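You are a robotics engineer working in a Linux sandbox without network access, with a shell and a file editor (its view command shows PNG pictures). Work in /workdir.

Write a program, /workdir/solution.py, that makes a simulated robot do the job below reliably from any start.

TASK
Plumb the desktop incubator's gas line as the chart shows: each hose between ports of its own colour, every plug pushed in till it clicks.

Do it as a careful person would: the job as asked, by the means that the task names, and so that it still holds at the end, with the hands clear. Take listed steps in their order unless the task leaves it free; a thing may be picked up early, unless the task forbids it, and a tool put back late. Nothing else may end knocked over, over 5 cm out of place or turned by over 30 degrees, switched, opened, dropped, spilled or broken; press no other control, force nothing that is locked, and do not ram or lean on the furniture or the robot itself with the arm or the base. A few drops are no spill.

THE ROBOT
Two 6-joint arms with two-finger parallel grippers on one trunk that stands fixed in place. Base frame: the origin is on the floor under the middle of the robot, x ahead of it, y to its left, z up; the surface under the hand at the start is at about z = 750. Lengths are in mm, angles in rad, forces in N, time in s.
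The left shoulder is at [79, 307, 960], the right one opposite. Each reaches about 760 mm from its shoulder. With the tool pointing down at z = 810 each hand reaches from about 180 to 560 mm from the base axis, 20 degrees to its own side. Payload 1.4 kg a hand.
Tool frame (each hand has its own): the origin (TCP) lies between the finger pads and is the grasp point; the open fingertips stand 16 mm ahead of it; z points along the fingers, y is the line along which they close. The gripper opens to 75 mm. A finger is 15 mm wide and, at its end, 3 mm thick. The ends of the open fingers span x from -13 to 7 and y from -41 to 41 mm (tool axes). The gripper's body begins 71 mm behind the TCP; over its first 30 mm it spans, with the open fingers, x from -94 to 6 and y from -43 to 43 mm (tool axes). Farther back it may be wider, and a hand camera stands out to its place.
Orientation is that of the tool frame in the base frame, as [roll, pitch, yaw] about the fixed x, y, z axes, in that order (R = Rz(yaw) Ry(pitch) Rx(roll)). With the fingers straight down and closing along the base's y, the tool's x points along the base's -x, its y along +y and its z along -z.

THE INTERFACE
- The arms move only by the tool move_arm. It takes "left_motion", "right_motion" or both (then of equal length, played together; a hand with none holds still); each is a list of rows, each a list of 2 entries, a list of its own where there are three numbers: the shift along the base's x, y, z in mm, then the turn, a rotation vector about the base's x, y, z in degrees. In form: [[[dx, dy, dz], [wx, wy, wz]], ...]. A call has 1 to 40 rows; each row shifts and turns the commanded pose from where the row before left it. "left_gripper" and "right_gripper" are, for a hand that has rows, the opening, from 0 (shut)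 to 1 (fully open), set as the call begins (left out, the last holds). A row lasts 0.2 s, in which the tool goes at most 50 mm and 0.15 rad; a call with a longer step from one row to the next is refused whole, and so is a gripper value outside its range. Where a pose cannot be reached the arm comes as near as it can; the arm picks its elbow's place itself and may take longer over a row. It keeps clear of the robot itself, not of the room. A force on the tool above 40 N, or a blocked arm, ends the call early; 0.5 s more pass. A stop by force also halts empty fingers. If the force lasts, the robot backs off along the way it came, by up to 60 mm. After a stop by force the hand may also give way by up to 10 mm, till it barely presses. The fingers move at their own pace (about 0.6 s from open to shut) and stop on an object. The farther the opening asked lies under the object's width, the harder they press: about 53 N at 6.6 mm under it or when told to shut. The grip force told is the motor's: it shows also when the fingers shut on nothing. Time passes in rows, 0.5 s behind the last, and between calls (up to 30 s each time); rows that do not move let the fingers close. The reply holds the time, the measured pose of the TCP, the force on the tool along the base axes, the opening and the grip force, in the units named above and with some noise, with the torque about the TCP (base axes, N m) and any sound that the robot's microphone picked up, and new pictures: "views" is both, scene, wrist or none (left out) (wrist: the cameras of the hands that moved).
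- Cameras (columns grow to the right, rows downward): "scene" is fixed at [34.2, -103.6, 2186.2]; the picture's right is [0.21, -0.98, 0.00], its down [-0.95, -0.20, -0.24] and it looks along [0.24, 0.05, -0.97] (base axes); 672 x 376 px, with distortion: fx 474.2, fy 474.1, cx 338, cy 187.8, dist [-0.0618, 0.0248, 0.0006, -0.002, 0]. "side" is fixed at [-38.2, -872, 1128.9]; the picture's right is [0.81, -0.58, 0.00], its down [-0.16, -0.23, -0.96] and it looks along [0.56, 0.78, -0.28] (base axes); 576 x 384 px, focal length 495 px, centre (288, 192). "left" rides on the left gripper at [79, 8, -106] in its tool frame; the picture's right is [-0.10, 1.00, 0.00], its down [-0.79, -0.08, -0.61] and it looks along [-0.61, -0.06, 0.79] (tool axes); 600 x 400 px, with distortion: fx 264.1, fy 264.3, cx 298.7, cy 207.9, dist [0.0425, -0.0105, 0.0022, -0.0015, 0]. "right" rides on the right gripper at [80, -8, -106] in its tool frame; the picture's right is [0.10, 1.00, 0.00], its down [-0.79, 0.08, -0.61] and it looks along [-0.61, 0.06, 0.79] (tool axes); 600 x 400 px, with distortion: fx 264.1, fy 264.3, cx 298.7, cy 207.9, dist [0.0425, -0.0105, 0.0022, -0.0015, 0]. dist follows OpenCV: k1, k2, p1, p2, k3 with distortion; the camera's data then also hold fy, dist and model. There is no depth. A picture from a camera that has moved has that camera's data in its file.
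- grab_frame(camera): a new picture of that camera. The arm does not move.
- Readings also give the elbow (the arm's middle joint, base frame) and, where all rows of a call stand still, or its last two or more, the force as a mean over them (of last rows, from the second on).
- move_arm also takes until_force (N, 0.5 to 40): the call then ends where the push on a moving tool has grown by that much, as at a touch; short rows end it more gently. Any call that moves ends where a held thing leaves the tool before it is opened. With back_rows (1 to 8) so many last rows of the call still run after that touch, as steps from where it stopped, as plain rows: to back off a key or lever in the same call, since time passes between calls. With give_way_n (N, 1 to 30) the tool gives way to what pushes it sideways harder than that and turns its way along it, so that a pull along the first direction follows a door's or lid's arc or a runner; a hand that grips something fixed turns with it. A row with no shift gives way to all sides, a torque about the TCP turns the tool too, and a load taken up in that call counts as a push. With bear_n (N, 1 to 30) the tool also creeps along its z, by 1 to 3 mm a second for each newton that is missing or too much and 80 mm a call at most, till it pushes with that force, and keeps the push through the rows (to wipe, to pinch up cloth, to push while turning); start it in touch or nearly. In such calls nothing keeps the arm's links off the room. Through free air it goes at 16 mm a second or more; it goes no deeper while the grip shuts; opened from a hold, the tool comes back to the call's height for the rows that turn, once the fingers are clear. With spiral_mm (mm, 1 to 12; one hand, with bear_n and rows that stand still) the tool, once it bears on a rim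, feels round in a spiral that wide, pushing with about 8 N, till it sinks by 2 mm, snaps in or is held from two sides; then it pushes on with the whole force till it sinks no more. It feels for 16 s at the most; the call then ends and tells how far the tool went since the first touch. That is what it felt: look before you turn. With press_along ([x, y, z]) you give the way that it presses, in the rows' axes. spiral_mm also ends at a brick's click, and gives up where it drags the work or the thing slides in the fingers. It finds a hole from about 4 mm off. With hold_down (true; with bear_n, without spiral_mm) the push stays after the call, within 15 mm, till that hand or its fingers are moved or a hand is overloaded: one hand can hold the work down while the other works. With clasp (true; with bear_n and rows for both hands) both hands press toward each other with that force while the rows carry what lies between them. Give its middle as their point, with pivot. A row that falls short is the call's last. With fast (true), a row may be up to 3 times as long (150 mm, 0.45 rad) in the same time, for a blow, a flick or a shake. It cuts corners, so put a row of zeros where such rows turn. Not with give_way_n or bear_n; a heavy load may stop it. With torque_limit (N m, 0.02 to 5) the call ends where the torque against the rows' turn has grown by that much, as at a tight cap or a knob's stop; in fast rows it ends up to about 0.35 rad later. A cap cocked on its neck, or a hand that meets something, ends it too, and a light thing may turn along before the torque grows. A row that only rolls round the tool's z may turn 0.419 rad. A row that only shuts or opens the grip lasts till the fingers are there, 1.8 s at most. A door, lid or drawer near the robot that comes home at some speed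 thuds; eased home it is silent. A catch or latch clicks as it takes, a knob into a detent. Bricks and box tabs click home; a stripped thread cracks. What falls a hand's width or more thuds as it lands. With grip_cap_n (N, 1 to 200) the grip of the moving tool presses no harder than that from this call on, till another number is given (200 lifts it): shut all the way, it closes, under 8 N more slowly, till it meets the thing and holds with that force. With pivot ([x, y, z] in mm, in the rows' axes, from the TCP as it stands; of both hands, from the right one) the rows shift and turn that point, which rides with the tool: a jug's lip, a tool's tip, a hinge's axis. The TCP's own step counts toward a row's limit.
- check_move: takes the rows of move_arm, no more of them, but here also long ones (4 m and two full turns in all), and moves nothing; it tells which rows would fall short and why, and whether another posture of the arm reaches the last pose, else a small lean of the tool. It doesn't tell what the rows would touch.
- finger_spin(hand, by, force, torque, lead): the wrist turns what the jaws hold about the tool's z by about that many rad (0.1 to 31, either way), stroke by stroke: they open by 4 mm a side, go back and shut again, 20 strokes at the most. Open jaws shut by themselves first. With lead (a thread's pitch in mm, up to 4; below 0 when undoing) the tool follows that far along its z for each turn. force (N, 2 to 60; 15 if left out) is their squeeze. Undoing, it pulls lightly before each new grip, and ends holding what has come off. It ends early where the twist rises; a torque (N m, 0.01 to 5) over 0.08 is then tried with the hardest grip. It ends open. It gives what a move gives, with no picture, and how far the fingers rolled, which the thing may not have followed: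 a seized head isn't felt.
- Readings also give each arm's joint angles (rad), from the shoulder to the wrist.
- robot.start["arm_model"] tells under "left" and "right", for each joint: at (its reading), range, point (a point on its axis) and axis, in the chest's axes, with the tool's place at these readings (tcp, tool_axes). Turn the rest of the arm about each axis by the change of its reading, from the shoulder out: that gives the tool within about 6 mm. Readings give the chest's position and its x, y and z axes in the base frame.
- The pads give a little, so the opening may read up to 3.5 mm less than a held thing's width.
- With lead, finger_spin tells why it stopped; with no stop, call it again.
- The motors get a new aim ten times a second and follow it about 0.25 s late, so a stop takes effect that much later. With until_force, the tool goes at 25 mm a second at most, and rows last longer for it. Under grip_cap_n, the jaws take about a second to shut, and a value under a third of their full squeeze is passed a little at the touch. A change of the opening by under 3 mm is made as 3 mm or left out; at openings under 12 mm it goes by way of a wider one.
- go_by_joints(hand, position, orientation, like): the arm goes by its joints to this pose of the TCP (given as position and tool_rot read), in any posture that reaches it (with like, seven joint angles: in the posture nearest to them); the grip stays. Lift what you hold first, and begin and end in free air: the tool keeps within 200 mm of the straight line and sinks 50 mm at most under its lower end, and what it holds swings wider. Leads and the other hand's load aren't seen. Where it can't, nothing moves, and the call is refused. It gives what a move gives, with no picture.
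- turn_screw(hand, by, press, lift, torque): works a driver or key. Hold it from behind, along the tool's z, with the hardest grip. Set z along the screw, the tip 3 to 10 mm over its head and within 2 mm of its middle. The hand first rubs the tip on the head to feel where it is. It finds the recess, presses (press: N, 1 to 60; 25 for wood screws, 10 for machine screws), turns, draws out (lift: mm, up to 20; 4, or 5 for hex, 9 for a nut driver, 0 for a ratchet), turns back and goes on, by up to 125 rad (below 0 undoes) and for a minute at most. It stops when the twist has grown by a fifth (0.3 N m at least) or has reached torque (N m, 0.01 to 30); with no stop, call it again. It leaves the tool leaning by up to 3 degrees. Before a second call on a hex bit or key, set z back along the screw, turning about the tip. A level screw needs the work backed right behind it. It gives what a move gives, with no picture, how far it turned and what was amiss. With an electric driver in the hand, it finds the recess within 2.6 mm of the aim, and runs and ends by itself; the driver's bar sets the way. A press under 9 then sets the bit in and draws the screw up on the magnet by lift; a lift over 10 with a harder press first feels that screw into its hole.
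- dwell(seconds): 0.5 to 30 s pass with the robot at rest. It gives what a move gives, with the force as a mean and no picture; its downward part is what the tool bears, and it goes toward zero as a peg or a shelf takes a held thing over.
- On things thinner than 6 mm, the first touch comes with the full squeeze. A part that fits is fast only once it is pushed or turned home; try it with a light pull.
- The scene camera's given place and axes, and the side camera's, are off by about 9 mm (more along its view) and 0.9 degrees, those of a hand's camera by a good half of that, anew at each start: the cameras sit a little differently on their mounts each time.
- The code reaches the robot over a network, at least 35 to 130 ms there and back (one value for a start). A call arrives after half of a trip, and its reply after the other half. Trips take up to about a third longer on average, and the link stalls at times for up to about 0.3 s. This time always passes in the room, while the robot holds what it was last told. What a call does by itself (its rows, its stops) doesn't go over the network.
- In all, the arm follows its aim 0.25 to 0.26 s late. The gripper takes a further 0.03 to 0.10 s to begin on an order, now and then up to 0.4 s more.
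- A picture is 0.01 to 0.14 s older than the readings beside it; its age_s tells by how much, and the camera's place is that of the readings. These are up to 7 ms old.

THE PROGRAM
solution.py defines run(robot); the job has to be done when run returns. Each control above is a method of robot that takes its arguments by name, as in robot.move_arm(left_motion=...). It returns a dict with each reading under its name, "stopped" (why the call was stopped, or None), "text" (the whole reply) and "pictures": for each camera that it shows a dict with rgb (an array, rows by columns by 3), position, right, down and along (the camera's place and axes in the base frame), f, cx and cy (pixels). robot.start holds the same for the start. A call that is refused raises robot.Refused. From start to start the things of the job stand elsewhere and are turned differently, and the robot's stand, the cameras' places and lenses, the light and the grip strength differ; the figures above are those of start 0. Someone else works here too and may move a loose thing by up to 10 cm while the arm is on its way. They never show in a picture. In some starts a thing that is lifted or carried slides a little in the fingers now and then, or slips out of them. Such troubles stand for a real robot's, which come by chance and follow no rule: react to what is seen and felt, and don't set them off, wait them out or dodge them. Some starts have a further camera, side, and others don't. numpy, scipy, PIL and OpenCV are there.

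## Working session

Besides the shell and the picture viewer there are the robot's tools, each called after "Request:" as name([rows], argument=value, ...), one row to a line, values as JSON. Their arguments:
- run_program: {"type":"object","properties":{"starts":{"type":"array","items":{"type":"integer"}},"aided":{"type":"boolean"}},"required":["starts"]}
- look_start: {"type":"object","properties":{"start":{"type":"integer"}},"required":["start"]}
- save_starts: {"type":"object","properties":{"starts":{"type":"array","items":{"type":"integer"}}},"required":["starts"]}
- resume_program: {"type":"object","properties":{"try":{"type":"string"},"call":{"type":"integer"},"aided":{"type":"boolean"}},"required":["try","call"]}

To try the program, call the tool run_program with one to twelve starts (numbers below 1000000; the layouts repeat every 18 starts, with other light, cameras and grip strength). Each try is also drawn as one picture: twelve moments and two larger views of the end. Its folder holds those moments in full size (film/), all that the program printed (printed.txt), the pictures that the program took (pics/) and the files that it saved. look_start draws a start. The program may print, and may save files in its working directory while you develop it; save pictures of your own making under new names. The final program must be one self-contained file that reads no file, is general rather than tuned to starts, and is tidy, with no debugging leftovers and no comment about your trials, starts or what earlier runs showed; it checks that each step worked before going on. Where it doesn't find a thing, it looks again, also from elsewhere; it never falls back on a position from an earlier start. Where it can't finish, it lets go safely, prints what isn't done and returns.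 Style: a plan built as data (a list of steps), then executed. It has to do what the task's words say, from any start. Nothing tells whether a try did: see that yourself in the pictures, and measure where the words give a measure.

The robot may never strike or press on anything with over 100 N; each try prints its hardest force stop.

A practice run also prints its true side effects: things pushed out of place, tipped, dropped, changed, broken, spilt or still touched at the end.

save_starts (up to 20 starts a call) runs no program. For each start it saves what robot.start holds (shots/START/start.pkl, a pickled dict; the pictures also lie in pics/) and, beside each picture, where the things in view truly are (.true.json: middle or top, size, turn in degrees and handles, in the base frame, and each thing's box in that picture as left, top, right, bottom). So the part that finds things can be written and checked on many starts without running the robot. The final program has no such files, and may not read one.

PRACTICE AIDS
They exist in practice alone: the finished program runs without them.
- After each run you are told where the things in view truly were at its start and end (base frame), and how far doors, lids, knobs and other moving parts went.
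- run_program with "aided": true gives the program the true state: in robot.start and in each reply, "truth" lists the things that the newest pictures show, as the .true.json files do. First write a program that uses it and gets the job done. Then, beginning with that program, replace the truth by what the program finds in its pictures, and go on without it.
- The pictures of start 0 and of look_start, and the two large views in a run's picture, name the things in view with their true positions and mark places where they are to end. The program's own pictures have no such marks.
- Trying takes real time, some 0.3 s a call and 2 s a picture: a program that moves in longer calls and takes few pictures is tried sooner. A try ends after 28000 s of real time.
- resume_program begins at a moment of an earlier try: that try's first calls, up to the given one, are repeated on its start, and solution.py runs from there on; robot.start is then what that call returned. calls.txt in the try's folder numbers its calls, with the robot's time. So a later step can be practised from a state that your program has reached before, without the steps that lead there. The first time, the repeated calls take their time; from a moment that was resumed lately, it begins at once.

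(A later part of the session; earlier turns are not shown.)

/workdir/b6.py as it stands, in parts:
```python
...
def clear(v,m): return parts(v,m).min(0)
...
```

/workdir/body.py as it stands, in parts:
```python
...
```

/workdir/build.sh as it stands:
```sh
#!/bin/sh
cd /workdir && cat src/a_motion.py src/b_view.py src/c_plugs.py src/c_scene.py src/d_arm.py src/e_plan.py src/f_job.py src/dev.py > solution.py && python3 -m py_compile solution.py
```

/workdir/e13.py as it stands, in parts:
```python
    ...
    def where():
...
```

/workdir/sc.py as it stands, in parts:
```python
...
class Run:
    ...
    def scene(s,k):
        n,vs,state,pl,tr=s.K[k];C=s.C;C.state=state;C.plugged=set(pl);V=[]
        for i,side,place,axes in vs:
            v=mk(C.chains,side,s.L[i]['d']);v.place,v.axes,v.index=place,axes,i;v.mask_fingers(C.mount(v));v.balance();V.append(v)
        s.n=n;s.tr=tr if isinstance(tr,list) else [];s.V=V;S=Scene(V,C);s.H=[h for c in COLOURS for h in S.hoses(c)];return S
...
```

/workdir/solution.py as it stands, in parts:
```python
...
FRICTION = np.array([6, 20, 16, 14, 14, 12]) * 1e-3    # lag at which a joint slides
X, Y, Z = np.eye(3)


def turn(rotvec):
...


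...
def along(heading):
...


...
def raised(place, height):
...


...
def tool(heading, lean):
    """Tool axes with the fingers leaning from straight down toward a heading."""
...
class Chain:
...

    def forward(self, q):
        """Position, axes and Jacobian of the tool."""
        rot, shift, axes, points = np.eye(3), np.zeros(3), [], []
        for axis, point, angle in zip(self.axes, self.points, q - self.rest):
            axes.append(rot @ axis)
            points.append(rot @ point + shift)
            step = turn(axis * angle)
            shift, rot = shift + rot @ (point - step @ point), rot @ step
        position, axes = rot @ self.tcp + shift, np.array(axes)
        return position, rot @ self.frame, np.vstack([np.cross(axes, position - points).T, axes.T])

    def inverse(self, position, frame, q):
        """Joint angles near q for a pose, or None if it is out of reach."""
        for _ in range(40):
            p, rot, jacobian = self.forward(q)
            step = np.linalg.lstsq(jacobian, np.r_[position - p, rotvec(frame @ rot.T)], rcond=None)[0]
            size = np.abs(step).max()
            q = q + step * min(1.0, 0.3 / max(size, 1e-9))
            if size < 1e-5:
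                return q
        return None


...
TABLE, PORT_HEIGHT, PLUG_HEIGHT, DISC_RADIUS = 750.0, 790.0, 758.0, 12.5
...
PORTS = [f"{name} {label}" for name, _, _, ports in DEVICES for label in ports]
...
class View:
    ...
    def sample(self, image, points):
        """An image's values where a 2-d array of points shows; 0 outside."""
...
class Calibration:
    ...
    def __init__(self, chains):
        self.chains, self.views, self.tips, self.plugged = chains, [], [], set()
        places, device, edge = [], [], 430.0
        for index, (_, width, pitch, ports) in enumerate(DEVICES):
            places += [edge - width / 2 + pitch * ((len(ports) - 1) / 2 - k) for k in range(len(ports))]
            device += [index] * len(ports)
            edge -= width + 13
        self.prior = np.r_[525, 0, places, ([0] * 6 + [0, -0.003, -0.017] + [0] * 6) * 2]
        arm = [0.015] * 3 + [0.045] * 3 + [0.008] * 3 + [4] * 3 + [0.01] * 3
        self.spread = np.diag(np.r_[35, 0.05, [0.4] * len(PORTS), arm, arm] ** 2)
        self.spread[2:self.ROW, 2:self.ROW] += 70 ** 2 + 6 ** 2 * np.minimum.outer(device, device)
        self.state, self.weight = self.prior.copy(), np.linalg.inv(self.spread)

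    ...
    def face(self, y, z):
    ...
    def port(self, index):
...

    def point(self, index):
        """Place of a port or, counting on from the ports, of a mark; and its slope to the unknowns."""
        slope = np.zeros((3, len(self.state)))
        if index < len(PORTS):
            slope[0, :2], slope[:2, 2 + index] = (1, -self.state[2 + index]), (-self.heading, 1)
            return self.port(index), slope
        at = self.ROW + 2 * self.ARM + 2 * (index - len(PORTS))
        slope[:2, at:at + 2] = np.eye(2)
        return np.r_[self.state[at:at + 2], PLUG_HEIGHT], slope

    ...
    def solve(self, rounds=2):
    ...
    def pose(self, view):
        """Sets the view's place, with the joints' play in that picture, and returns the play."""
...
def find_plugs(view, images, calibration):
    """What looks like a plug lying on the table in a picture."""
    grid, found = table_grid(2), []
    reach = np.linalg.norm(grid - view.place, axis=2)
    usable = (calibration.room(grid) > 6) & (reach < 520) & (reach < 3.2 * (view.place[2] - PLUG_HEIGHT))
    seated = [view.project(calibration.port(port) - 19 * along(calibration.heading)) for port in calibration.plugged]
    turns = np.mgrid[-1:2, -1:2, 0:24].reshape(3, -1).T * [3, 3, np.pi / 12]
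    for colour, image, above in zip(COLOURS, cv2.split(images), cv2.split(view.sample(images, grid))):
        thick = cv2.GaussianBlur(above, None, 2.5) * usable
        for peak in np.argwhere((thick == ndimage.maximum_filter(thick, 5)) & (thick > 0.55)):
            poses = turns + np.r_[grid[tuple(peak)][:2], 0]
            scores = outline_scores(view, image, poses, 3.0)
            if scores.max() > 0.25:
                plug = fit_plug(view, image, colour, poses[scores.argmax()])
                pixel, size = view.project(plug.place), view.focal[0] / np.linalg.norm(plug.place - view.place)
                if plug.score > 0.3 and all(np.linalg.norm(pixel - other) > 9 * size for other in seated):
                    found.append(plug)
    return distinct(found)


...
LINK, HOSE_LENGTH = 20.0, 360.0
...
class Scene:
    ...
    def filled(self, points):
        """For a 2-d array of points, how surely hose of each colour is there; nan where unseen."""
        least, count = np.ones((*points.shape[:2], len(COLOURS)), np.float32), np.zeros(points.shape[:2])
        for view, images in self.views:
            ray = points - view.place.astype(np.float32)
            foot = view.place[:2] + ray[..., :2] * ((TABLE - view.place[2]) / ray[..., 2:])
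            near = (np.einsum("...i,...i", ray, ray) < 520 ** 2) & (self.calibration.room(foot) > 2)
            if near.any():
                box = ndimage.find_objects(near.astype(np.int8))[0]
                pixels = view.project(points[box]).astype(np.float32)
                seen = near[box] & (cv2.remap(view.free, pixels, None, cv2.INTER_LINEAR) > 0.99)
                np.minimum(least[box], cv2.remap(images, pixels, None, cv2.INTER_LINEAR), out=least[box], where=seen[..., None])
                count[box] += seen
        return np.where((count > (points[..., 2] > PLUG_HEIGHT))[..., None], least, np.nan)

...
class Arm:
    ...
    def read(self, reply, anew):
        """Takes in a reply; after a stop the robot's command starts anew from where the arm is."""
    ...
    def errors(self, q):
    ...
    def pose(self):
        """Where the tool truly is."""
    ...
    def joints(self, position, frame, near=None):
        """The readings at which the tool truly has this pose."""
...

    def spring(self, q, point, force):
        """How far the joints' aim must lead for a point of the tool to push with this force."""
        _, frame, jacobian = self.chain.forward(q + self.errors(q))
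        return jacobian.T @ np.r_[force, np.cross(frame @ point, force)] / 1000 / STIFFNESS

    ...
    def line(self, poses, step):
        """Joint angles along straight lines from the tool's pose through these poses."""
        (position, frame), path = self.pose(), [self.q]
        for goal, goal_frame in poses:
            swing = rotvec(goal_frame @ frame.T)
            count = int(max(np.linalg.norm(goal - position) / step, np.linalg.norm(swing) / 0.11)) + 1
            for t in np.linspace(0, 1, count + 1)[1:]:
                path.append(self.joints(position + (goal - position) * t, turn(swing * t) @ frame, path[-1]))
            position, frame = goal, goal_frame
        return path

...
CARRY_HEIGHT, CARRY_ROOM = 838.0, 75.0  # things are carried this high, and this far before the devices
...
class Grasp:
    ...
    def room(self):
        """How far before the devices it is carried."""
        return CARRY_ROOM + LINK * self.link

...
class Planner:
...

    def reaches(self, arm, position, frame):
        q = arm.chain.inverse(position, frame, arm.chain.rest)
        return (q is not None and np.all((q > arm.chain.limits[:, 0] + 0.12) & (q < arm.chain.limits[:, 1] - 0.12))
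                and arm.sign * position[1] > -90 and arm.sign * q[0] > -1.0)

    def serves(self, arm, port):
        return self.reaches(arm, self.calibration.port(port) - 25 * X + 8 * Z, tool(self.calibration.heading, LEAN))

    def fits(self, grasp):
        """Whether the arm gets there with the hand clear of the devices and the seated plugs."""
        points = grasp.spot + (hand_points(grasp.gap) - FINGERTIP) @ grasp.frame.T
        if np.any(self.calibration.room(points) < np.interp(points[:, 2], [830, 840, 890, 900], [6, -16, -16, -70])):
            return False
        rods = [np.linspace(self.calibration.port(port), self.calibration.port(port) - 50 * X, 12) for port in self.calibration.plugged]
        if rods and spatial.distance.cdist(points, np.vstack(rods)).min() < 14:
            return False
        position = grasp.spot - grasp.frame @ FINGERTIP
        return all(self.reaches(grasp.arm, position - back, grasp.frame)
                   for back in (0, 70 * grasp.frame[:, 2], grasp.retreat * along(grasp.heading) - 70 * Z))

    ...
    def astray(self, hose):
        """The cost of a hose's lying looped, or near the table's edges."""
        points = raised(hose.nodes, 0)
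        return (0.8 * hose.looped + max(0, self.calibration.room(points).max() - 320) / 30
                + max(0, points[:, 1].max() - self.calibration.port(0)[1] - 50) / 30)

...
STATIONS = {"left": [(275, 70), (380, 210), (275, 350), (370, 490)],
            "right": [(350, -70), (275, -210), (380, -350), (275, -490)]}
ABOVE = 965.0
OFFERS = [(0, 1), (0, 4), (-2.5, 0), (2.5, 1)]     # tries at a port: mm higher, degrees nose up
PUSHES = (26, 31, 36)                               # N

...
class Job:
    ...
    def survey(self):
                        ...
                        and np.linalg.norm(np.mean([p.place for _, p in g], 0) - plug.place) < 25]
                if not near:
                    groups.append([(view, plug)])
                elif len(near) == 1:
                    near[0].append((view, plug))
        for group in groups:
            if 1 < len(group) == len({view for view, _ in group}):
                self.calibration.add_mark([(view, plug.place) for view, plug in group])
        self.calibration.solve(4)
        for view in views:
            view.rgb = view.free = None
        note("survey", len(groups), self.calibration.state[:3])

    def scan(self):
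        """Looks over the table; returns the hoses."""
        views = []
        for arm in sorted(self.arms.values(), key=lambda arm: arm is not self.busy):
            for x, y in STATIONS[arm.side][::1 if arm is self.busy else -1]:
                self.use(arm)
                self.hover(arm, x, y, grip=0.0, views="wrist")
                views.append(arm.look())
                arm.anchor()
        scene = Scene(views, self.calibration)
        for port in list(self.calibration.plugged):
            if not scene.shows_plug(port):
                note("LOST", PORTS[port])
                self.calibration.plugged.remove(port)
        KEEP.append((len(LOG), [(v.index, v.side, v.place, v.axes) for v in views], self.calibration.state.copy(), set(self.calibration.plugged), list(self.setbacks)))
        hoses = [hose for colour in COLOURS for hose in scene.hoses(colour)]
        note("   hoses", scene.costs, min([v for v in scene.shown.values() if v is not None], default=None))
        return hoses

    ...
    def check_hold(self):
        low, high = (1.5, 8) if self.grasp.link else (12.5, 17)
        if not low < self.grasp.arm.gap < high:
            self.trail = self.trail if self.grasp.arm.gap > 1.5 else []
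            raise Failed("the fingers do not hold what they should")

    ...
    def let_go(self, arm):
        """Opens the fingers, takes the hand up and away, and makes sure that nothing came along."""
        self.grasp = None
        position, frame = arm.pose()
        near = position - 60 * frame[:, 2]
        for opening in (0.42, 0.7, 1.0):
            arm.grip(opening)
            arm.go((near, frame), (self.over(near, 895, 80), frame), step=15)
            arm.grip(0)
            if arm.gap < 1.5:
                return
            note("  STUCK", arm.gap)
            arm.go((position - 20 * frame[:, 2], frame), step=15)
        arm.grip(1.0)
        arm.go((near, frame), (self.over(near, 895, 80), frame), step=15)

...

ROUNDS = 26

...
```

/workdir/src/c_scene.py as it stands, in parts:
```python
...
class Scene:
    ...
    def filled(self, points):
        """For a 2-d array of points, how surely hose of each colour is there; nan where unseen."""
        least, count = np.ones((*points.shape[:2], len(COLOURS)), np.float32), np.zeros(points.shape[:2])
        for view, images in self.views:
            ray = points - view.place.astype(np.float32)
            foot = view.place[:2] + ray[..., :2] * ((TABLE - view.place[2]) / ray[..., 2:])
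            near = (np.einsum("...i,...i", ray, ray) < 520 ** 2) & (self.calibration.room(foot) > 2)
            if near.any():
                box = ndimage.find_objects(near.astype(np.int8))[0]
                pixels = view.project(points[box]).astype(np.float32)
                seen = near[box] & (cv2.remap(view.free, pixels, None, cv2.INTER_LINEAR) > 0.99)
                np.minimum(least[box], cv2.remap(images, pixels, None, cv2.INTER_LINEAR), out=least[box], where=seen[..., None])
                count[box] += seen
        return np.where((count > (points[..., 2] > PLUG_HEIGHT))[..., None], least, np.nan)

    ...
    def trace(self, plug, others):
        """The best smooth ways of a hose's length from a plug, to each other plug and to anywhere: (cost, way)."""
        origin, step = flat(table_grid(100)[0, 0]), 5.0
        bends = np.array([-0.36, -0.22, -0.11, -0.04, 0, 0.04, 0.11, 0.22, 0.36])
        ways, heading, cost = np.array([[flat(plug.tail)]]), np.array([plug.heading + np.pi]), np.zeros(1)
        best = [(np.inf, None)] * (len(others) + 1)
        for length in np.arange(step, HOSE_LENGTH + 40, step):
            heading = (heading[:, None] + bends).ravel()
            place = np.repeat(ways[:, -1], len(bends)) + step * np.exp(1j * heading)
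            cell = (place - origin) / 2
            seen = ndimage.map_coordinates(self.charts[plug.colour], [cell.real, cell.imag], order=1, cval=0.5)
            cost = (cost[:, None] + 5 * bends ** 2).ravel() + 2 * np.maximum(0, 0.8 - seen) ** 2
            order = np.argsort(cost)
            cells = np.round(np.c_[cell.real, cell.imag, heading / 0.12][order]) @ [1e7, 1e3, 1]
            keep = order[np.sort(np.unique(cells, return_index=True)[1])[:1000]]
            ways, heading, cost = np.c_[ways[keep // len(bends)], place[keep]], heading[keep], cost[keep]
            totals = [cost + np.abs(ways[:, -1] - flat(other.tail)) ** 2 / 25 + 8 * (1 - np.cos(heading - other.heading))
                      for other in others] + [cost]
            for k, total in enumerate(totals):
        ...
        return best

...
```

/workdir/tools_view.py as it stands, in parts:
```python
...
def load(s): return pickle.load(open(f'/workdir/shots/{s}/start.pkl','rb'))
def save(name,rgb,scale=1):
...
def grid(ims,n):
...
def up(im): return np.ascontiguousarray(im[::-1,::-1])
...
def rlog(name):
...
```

View /workdir/tmp/a.png

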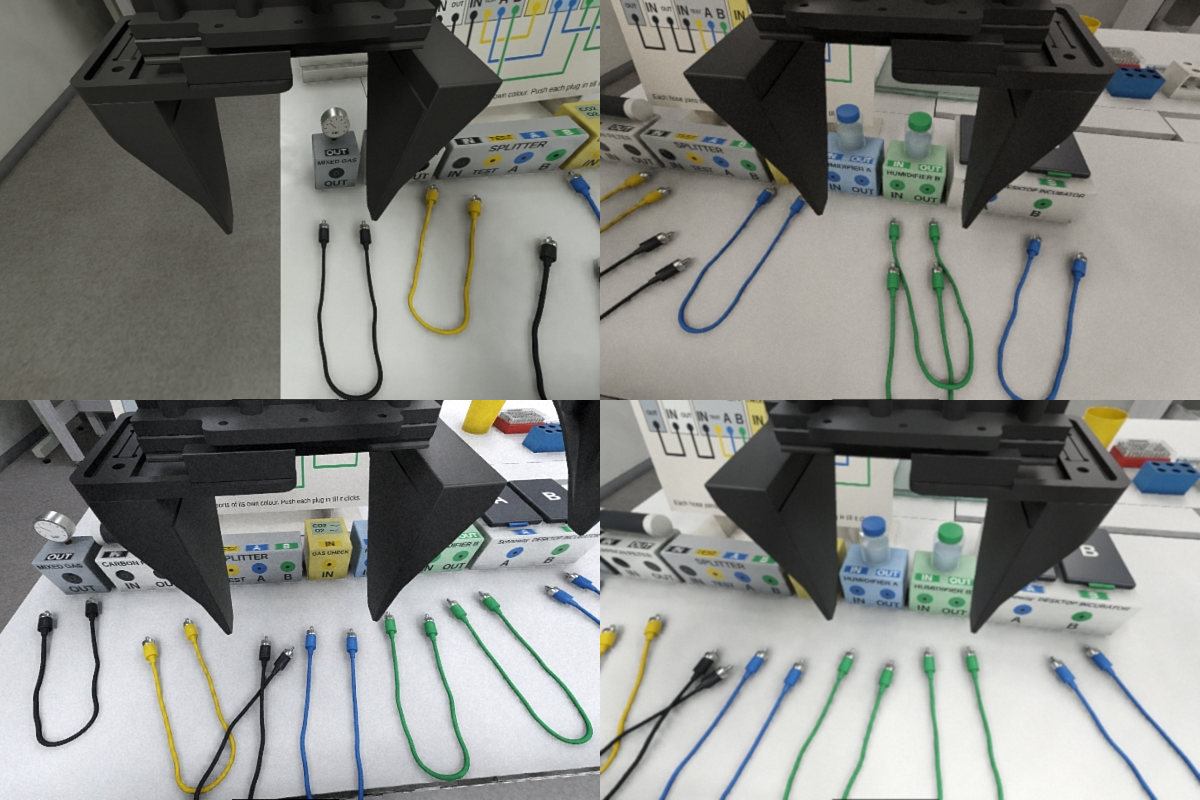

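```bash
cd /workdir && cp -r src tmp/src_v3 && python3 - <<'E'
import re
def sub(f,a,b,n=1):
    s=open(f).read();assert s.count(a)>=1,(f,a);assert n==0 or s.count(a)==n,(f,a,s.count(a));open(f,'w').write(s.replace(a,b))
open('ed.py','w').write('''def sub(f,a,b,n=1):
    f='/workdir/src/'+f+'.py';s=open(f).read();assert s.count(a)>=1,(f,a);assert n==0 or s.count(a)==n,(f,a,s.count(a));open(f,'w').write(s.replace(a,b))
def between(f,a,b,new):
    f='/workdir/src/'+f+'.py';s=open(f).read();assert s.count(a)==1,(a,s.count(a));i=s.index(a);j=s.index(b,i+len(a)) if b else len(s);open(f,'w').write(s[:i]+new+s[j:])
''')
from ed import *
sub('a_motion','X, Y, Z = np.eye(3)\n','''STAND = np.array([150, 413, 855.0])                    # front, half width and top of the robot's stand
HAND_BALLS = np.array([[83, 0, -120, 31], [-48, 0, -67, 84], [-33, 0, -23, 70], [-17, 0, -156, 56.0]])   # tool frame
X, Y, Z = np.eye(3)
''')
between('a_motion','    def forward(self, q):','    def inverse','''    def walk(self, q):
        """Position and axes of the tool; a point on each joint's axis, and the axes."""
        rot, shift, axes, points = np.eye(3), np.zeros(3), [], []
        for axis, point, angle in zip(self.axes, self.points, q - self.rest):
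            axes.append(rot @ axis)
            points.append(rot @ point + shift)
            step = turn(axis * angle)
            shift, rot = shift + rot @ (point - step @ point), rot @ step
        return rot @ self.tcp + shift, rot @ self.frame, np.array(points), np.array(axes)

    def forward(self, q):
        """Position, axes and Jacobian of the tool."""
        position, frame, points, axes = self.walk(q)
        return position, frame, np.vstack([np.cross(axes, position - points).T, axes.T])

    def clearance(self, q):
        """How far the hand stays from the robot's stand, its shoulder and its upper arm."""
        position, frame, points, _ = self.walk(q)
        centres = position + HAND_BALLS[:, :3] @ frame.T
        limb = np.r_[np.linspace(points[0] - 60 * Z, points[0] + 40 * Z, 4), np.linspace(points[1], points[2], 9)]
        return np.min(np.minimum(np.linalg.norm(np.maximum(np.abs(centres) - STAND, 0), axis=1),
                                 spatial.distance.cdist(centres, limb).min(1) - 35) - HAND_BALLS[:, 3])

''')
sub('d_arm','''    def spring(self''','''    def clear(self, position, frame, near):
        """The readings for a pose, shifted ahead as far as it takes to keep the hand off the robot's body."""
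        for _ in range(6):
            near = self.joints(position, frame, near)
            lack = 12 - self.chain.clearance(near)
            if lack < 2:
                break
            position = position + lack * X
        return near

    def spring(self''')
sub('d_arm','path.append(self.joints(position + (goal','path.append(self.clear(position + (goal')
between('e_plan','    def reaches(','    def serves','''    def reaches(self, arm, position, frame, margin=-np.inf):
        """Whether an arm can take a pose, with its hand this far off the robot's body."""
        q = arm.chain.inverse(position, frame, arm.chain.rest)
        return (q is not None and np.all((q > arm.chain.limits[:, 0] + 0.12) & (q < arm.chain.limits[:, 1] - 0.12))
                and arm.sign * position[1] > -90 and arm.sign * q[0] > -1.0 and arm.chain.clearance(q - arm.errors(q)) > margin)

''')
sub('e_plan','''        return all(self.reaches(grasp.arm, position - back, grasp.frame)
                   for back in (0, 70 * grasp.frame[:, 2], grasp.retreat * along(grasp.heading) - 70 * Z))''','''        return all(self.reaches(grasp.arm, position - back, grasp.frame, margin) for back, margin in (
            (0, 18), (35 * grasp.frame[:, 2], 12), (70 * grasp.frame[:, 2], -25), (grasp.retreat * along(grasp.heading) - 70 * Z, -60)))''')
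sub('e_plan','return CARRY_ROOM + LINK * self.link','return min(CARRY_ROOM + LINK * self.link, 180.0)')
sub('e_plan','''        points = raised(hose.nodes, 0)
        return (0.8 * hose.looped + max(0, self.calibration.room(points).max() - 320) / 30
                + max(0, points[:, 1].max() - self.calibration.port(0)[1] - 50) / 30)''','''        inside = self.calibration.inside(raised(hose.nodes, 0))
        return 0.8 * hose.looped + max(0, 10 - inside.min()) / 30 + max(0, 35 - inside[[1, -2]].min()) / 15''')
sub('b_view','''        self.chains, self.views, self.tips, self.plugged = chains, [], [], set()
''','''        self.chains, self.views, self.tips, self.plugged = chains, [], [], set()
        self.edges = np.array([400.0, 700.0, 700.0])
''')
sub('b_view','''    def point(self, index):''','''    def inside(self, points):
        """How far points lie within the table's front, left and right edges."""
        aside = points[..., 1] + self.heading * self.room(points)
        return np.minimum(self.edges[0] - self.room(points), np.minimum(self.edges[1] - aside, self.edges[2] + aside))

    def find_edges(self, views):
        """The table ends where the pictures show it dark along a whole line."""
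        room, aside = np.mgrid[20:401:2, -700:701:2]
        points = self.face(aside, TABLE) - room[..., None] * along(self.heading)
        free = np.array([view.sample(view.free, points) > 0.99 for view in views])
        dark = free & np.array([view.sample(view.rgb, points).max(2) < 0.6 for view in views])
        for k, (outward, least) in enumerate(((room, 270), (aside, self.port(0)[1]), (-aside, -self.port(len(PORTS) - 1)[1]))):
            band = (outward > least) & ((room < 270) if k else (np.abs(aside) < 350))
            darks, seen = (np.bincount(outward[band], mask.sum(0)[band]) for mask in (dark, free))
            self.edges[k] = min(np.nonzero((darks > 0.5 * seen) & (seen > 50))[0], default=self.edges[k])

    def point(self, index):''')
sub('c_plugs','usable = (calibration.room(grid) > 6) &','usable = (calibration.room(grid) > 6) & (calibration.inside(grid) > 12)\n    usable &=')
sub('c_scene','& (self.calibration.room(foot) > 2)','& (self.calibration.room(foot) > 2) & (self.calibration.inside(foot) > 4)')
sub('f_job','''        self.calibration.solve(4)
        for view in views:
''','''        self.calibration.solve(4)
        for view in views:
            self.calibration.pose(view)
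        self.calibration.find_edges(views)
        for view in views:
''')
sub('f_job','self.calibration.state[:3])','self.calibration.state[:3], self.calibration.edges)')
sub('f_job','list(self.setbacks)))','list(self.setbacks), self.calibration.edges))')
sub('f_job','(1.5, 8) if','(EMPTY, 8) if')
sub('f_job','arm.gap > 1.5','arm.gap > EMPTY')
sub('f_job','arm.gap < 1.5','arm.gap < EMPTY')
sub('f_job','ABOVE = 965.0\n','ABOVE = 965.0\nEMPTY = 0.65                                        # shut fingers read less than this on nothing\n')
sub('f_job','ROUNDS = 26','ROUNDS = 34')
E
sed -i 's/n,vs,state,pl,tr=s.K\[k\];C=s.C;/n,vs,state,pl,tr,s.C.edges=s.K[k][:6];C=s.C;/' sc.py
./build.sh && cat > b7.py <<'E'
exec(open("body.py").read())
T=np.load('tmp/bodyT.npy');n,dr,isb=T[:,:3].T;s=T[:,-1];q=T[:,3:9]*np.c_[s,np.ones((len(s),4)),s]
c=np.array([ch['left' if a>0 else 'right'].clearance(w) for a,w in zip(s,q)]);first=np.r_[True,n[1:]!=n[:-1]]
print(np.percentile(c[(dr==0)&(isb>0)&~first],[0,5,50,90,95,98,100]),np.percentile(c[dr<0],[0,1,5]))
for x,y in STATIONS['left']+[(290,420),(290,250),(290,80),(275,210),(275,490),(350,70),(380,350)]:
    k=ch['left'];print(x,y,k.clearance(k.inverse(np.array([x,y,965.]),tool(0,0),k.rest)).round())
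E
python3 b7.py; cat > e16.py <<'E'
ROUNDS=2
E
cat e16.py >> solution.py
```

```text
[-21.8 -14.5  -3.4   4.3   6.3   8.4  79.7] [-18.8   0.   10.8]
275 70 137.0
380 210 102.0
275 350 60.0
370 490 118.0
290 420 92.0
290 250 66.0
290 80 135.0
275 210 73.0
275 490 122.0
350 70 127.0
380 350 97.0
```

Request:
run_program(starts=[0,11], aided=true)

```text
start 0: the program ran to its end; ended at 148 s after 57 calls; force stops 0; side effects: none; picture: runs/022_start0/film.png
truly, at the start (base frame, mm): black gas hose middle [296.0, 367.0, 753.0]; black hose plug middle [410.0, 384.0, 758.0], turned -97.0 degrees; black hose plug middle [404.0, 325.0, 758.0], turned -97.0 degrees; black gas hose middle [252.0, 131.0, 753.0]; black hose plug middle [361.0, 94.0, 758.0], turned -124.0 degrees; black hose plug middle [328.0, 44.0, 758.0], turned -124.0 degrees; yellow gas hose middle [349.0, 232.0, 753.0]; yellow hose plug middle [465.0, 207.0, 758.0], turned -117.0 degrees; yellow hose plug middle [438.0, 153.0, 758.0], turned -117.0 degrees; blue gas hose middle [349.0, -29.0, 753.0]; blue hose plug middle [467.0, -14.0, 758.0], turned -97.0 degrees; blue hose plug middle [460.0, -74.0, 758.0], turned -97.0 degrees; green gas hose middle [255.0, -294.0, 753.0]; green hose plug middle [360.0, -246.0, 758.0], turned -80.0 degrees; green hose plug middle [370.0, -305.0, 758.0], turned -80.0 degrees; blue gas hose middle [330.0, -429.0, 753.0]
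truly, at the end (base frame, mm): black gas hose middle [375.0, 319.0, 769.0]; black hose plug middle [485.0, 355.0, 789.0], turned -90.0 degrees; black hose plug middle [485.0, 278.0, 789.0], turned -89.0 degrees; black gas hose middle [252.0, 131.0, 753.0]; black hose plug middle [361.0, 94.0, 758.0], turned -124.0 degrees; black hose plug middle [328.0, 44.0, 758.0], turned -124.0 degrees; yellow gas hose middle [349.0, 231.0, 753.0]; yellow hose plug middle [465.0, 207.0, 758.0], turned -117.0 degrees; yellow hose plug middle [438.0, 153.0, 758.0], turned -117.0 degrees; blue gas hose middle [349.0, -29.0, 753.0]; blue hose plug middle [467.0, -14.0, 758.0], turned -97.0 degrees; blue hose plug middle [460.0, -74.0, 758.0], turned -97.0 degrees; green gas hose middle [255.0, -294.0, 753.0]; green hose plug middle [360.0, -246.0, 758.0], turned -80.0 degrees; green hose plug middle [370.0, -305.0, 758.0], turned -80.0 degrees; blue gas hose middle [330.0, -429.0, 753.0]
open: ['filter OUT', 'splitter IN', 'splitter TEST', 'splitter A', 'splitter B', 'gas check IN', 'humidifier A IN', 'humidifier A OUT', 'humidifier B IN', 'humidifier B OUT', 'incubator A', 'incubator B']
real 162 cpu 25 MB 217

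start 11: the program ran to its end; ended at 151 s after 58 calls; force stops 0; side effects: none; picture: runs/022_start11/film.png
truly, at the start (base frame, mm): black gas hose middle [348.0, 319.0, 753.0]; black hose plug middle [442.0, 387.0, 758.0], turned -69.0 degrees; black hose plug middle [463.0, 331.0, 758.0], turned -69.0 degrees; black gas hose middle [258.0, 86.0, 757.0]; black hose plug middle [366.0, 61.0, 758.0], turned 86.0 degrees; black hose plug middle [350.0, 35.0, 760.0], turned 51.0 degrees; yellow gas hose middle [292.0, 151.0, 753.0]; yellow hose plug middle [383.0, 224.0, 758.0], turned -66.0 degrees; yellow hose plug middle [410.0, 173.0, 758.0], turned -67.0 degrees; blue gas hose middle [260.0, -18.0, 753.0]; blue hose plug middle [378.0, -6.0, 758.0], turned -99.0 degrees; blue hose plug middle [369.0, -66.0, 758.0], turned -99.0 degrees; green gas hose middle [279.0, -143.0, 753.0]; green hose plug middle [394.0, -131.0, 758.0], turned -99.0 degrees; green hose plug middle [385.0, -190.0, 758.0], turned -99.0 degrees; blue gas hose middle [341.0, -501.0, 753.0]
truly, at the end (base frame, mm): black gas hose middle [376.0, 316.0, 769.0]; black hose plug middle [485.0, 355.0, 789.0], turned -90.0 degrees; black hose plug middle [485.0, 278.0, 789.0], turned -90.0 degrees; black gas hose middle [258.0, 86.0, 757.0]; black hose plug middle [366.0, 61.0, 758.0], turned 86.0 degrees; black hose plug middle [350.0, 35.0, 760.0], turned 51.0 degrees; yellow gas hose middle [292.0, 151.0, 753.0]; yellow hose plug middle [383.0, 224.0, 758.0], turned -66.0 degrees; yellow hose plug middle [410.0, 173.0, 758.0], turned -67.0 degrees; blue gas hose middle [260.0, -18.0, 753.0]; blue hose plug middle [378.0, -6.0, 758.0], turned -99.0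 degrees; blue hose plug middle [369.0, -66.0, 758.0], turned -99.0 degrees; green gas hose middle [279.0, -143.0, 753.0]; green hose plug middle [394.0, -131.0, 758.0], turned -99.0 degrees; green hose plug middle [385.0, -190.0, 758.0], turned -99.0 degrees; blue gas hose middle [341.0, -501.0, 753.0]
open: ['filter OUT', 'splitter IN', 'splitter TEST', 'splitter A', 'splitter B', 'gas check IN', 'humidifier A IN', 'humidifier A OUT', 'humidifier B IN', 'humidifier B OUT', 'incubator A', 'incubator B']
real 165 cpu 26 MB 215
```

```bash
cd /workdir && ./build.sh && for r in 022_start0 022_start11; do python3 nn.py $r -v; done; python3 sc.py 022_start0 0 && cp tmp/a.png tmp/b.png && python3 sc.py 022_start11 0 && python3 -c "
import cv2,numpy as np
a,b=cv2.imread('tmp/a.png'),cv2.imread('tmp/b.png');w=a.shape[1]//2
cv2.imwrite('tmp/a.png',cv2.resize(np.vstack([b[:,:w],a[:,:w]]),None,fx=1.5,fy=1.5))
from tools_view import *
L=rlog('022_start11');print([t for t in L[20]['d'].get('truth',[]) if 'plug' in t['name']][:3], L[20]['d'].keys())
"
```

```text
 survey 14 [509.6 0. 356.5] [302. 454. 700.]
   hoses {black: [4, 33], yellow: [6], blue: [6, 3], green: [33, 9]} None
   order 0:0.0 5:0.0 7:0.5 6:0.5 9:0.5 13-100:1.4 3:4.4
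   costs [(seat, 0.0)]
[23] black left [413.2 384.8] -8 pre0.68 d[-4 -0 0] d[-2 -0 -0] g15.0 SEAT gas OUT L31 l l P26 P31*
   hoses {black: [4, 32], yellow: [6], blue: [3, 6], green: [34, 9]} 1.0
   order 1:0.0 5:0.0 7:0.5 6:0.5 9:0.5 13-100:1.4 3:5.2
   costs [(seat, 0.0)]
[45] black left [467.2 294.6] -6 pre0.85 d[-2 -0 -0] g14.8 SEAT fIN L30 l P26 P31*
 survey 14 [504.8 0. 356.4] [302. 454. 700.]
   hoses {black: [5, 33], yellow: [9], blue: [33, 5], green: [8, 9]} None
   order 1:0.0 10+100:0.2 9:0.5 13:0.2 8+50:1.1 7+100:0.7 3:4.5
   costs [(seat, 0.0)]
[23] black left [462.6 331. ] 21 pre0.82 d[-4 0 -0] d[-3 0 -0] d[1 -0 -0] g14.6 SEAT fIN L31 l P26 P31 P36*
   hoses {black: [16, 33], yellow: [9], blue: [33, 4], green: [9, 9]} 0.98
   order 0:0.0 10+100:0.2 9:0.5 13:0.2 4:1.3 8:2.0 3:5.4
   costs [(seat, 0.0)]
[46] black left [434.7 387.6] 25 pre0.8 d[-3 0 -0] d[-2 -0 -0] g14.6 SEAT gas OUT L29 l P26*
[{'name': 'black hose plug', 'centre': [442.0, 387.0, 758.0], 'size': [16.0, 16.0, 48.0], 'yaw': -69.0, 'tilt': 90, 'foot_top_z': [750.0, 766.0]}, {'name': 'black hose plug', 'centre': [463.0, 331.0, 758.0], 'size': [16.0, 16.0, 48.0], 'yaw': -69.0, 'tilt': 90, 'foot_top_z': [750.0, 766.0]}, {'name': 'black hose plug', 'centre': [366.0, 61.0, 758.0], 'size': [16.0, 16.0, 48.0], 'yaw': 86.0, 'tilt': 90, 'foot_top_z': [749.0, 767.0]}] dict_keys(['stopped', 'text', 't', 'left_position', 'left_tool_rot', 'left_ft_force', 'left_wrist_torque', 'left_finger_gap', 'left_grip_force', 'left_joint angles', 'left_elbow', 'right_position', 'right_tool_rot', 'right_ft_force', 'right_wrist_torque', 'right_finger_gap', 'right_grip_force', 'right_joint angles', 'right_elbow', "left joints allow a turn about the tool's z of", 'chest position', 'chest axes', 'truth', 'pictures'])
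```

View /workdir/tmp/a.png

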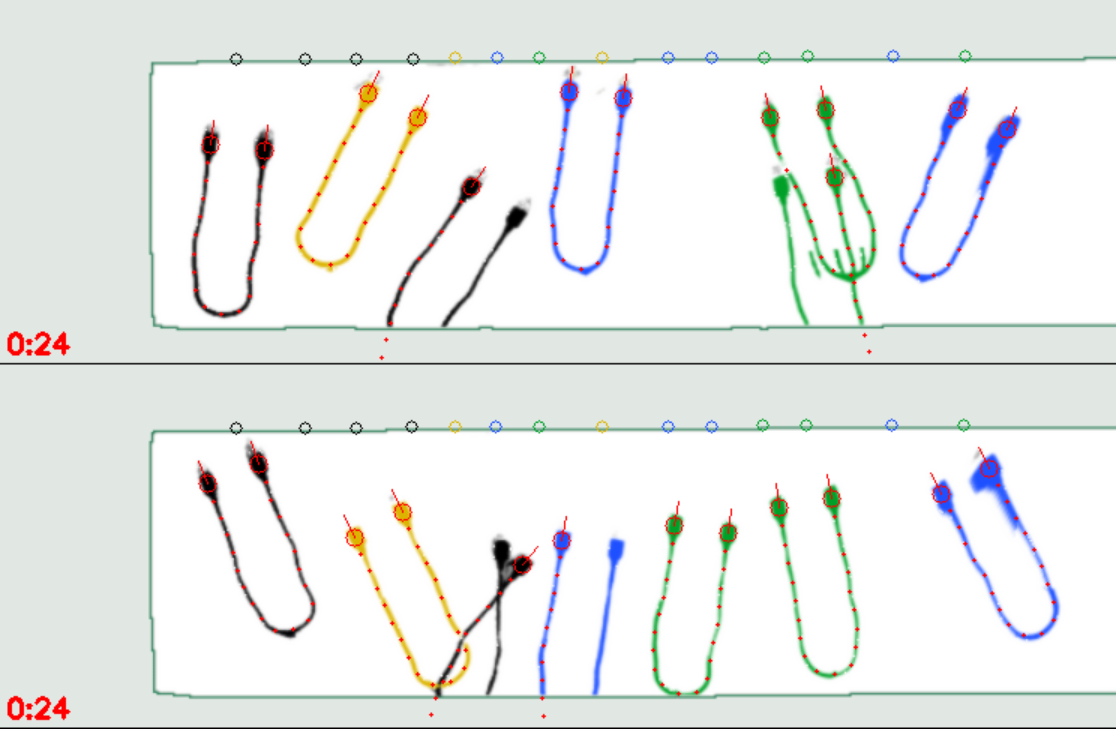

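```bash
cd /workdir && cp tmp/a.png tmp/b.png; python3 - <<'E'
from tools_view import *
L=rlog('022_start11');K=pickle.load(open('runs/022_start11/keep.pkl','rb'))
print([v[:2] for v in K[0][1]])
ims=[up(L[i]['d']['pictures'][s]['rgb']) for i,s,*_ in K[0][1] if L[i]['d'][s+'_position'][0]<320]
save('tmp/c.png',grid(ims,2))
E
```

```text
[(16, 'right'), (17, 'right'), (18, 'right'), (19, 'right'), (20, 'left'), (21, 'left'), (22, 'left'), (23, 'left')]
```

View /workdir/tmp/c.png

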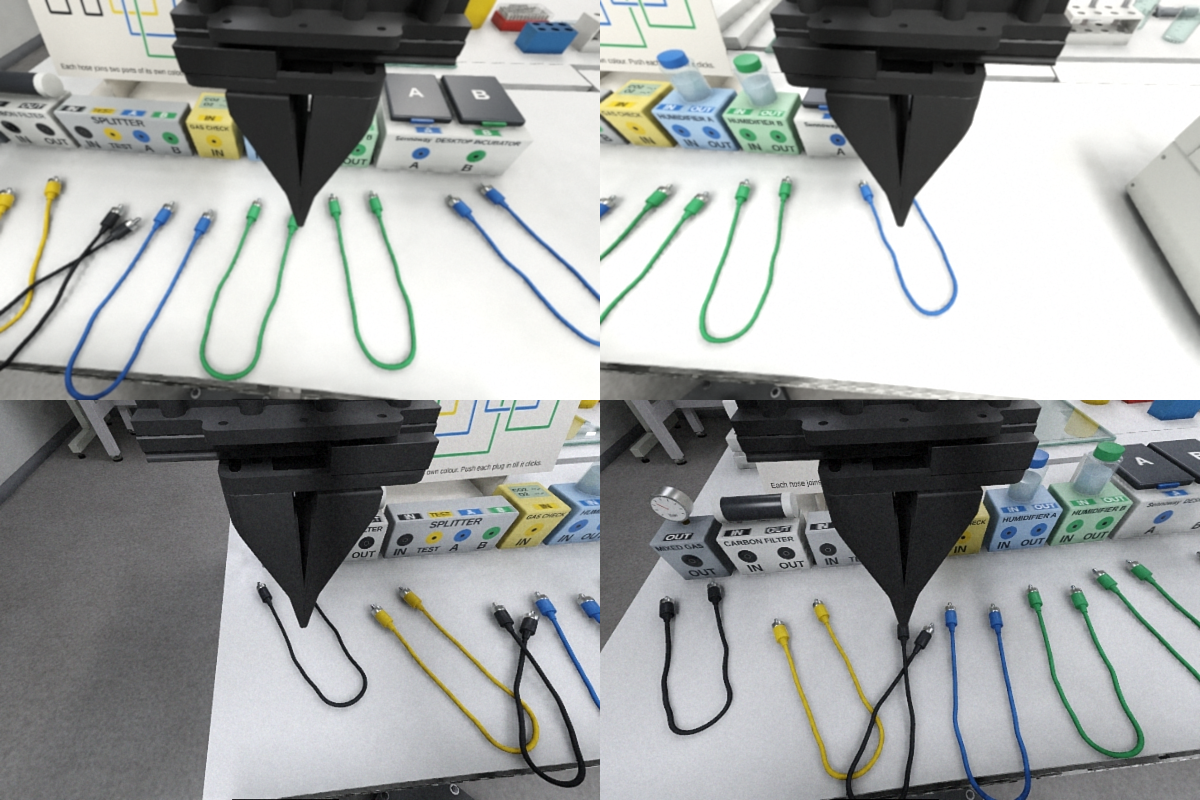

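```bash
cd /workdir && python3 - <<'E'
from ed import *
sub('c_scene',' & (self.calibration.inside(foot) > 4)','')
sub('c_scene','''                np.minimum(least[box], cv2.remap(images, pixels, None, cv2.INTER_LINEAR), out=least[box], where=seen[..., None])
''','''                values = cv2.remap(images, pixels, None, cv2.INTER_LINEAR)
                np.minimum(values[..., 0], 0.5, out=values[..., 0], where=self.calibration.inside(foot[box]) < 4)   # the floor is dark
                np.minimum(least[box], values, out=least[box], where=seen[..., None])
''')
sub('c_scene','''            cells = np.round(np.c_[cell.real, cell.imag, heading / 0.12][order]) @ [1e7, 1e3, 1]
''','''            size = np.where(np.abs(seen - 0.5) < 0.02, 3, 1)[:, None]
            cells = (np.round(np.c_[cell.real, cell.imag, heading / 0.12] / size) * size)[order] @ [1e7, 1e3, 1]
''')
E
./build.sh; python3 sc.py 022_start0 0 -p && cp tmp/a.png tmp/b.png && python3 sc.py 022_start11 0 -p && python3 -c "
import cv2,numpy as np
a,b=cv2.imread('tmp/a.png'),cv2.imread('tmp/b.png');w=a.shape[1]//2
cv2.imwrite('tmp/a.png',cv2.resize(np.vstack([b[:,:w],a[:,:w]]),None,fx=1.2,fy=1.2))"; python3 dry.py 022_start0 0 1
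```

```text
0 {'black': [4, 7], 'yellow': [7], 'blue': [6, 3], 'green': [4, 9]} 10.9 3.0 [('take', ('left', [412.0, 385.0], -8, 0, 32, 31.0, False)), ('seat', 0, np.float64(0.0))]
[-1]    order 0:0.0 8:0.0 7:0.5 6-50:1.6 9:0.5 13:0.0 2+100:0.8
[-1]    costs [('seat', 0.0)]
0 {'black': [5, 8], 'yellow': [9], 'blue': [6, 5], 'green': [7, 9]} 7.8 2.7 [('take', ('left', [461.0, 330.0], 21, 0, 32, 31.0, False)), ('seat', 1, np.float64(0.0))]
[-1]    order 1:0.0 10+100:0.2 9:0.5 13:0.2 5-100:1.0 7+100:0.7 2+100:2.3
[-1]    costs [('seat', 0.0)]
[('take', ('left', [412.0, 385.0], -8, 0, 32, 31.0, False)), ('seat', 0, np.float64(0.0))]
[('take', ('left', [466.0, 295.0], -6, 0, 32, 31.0, False)), ('seat', 1, 0.0)]
calls 56 rows 449 []
```

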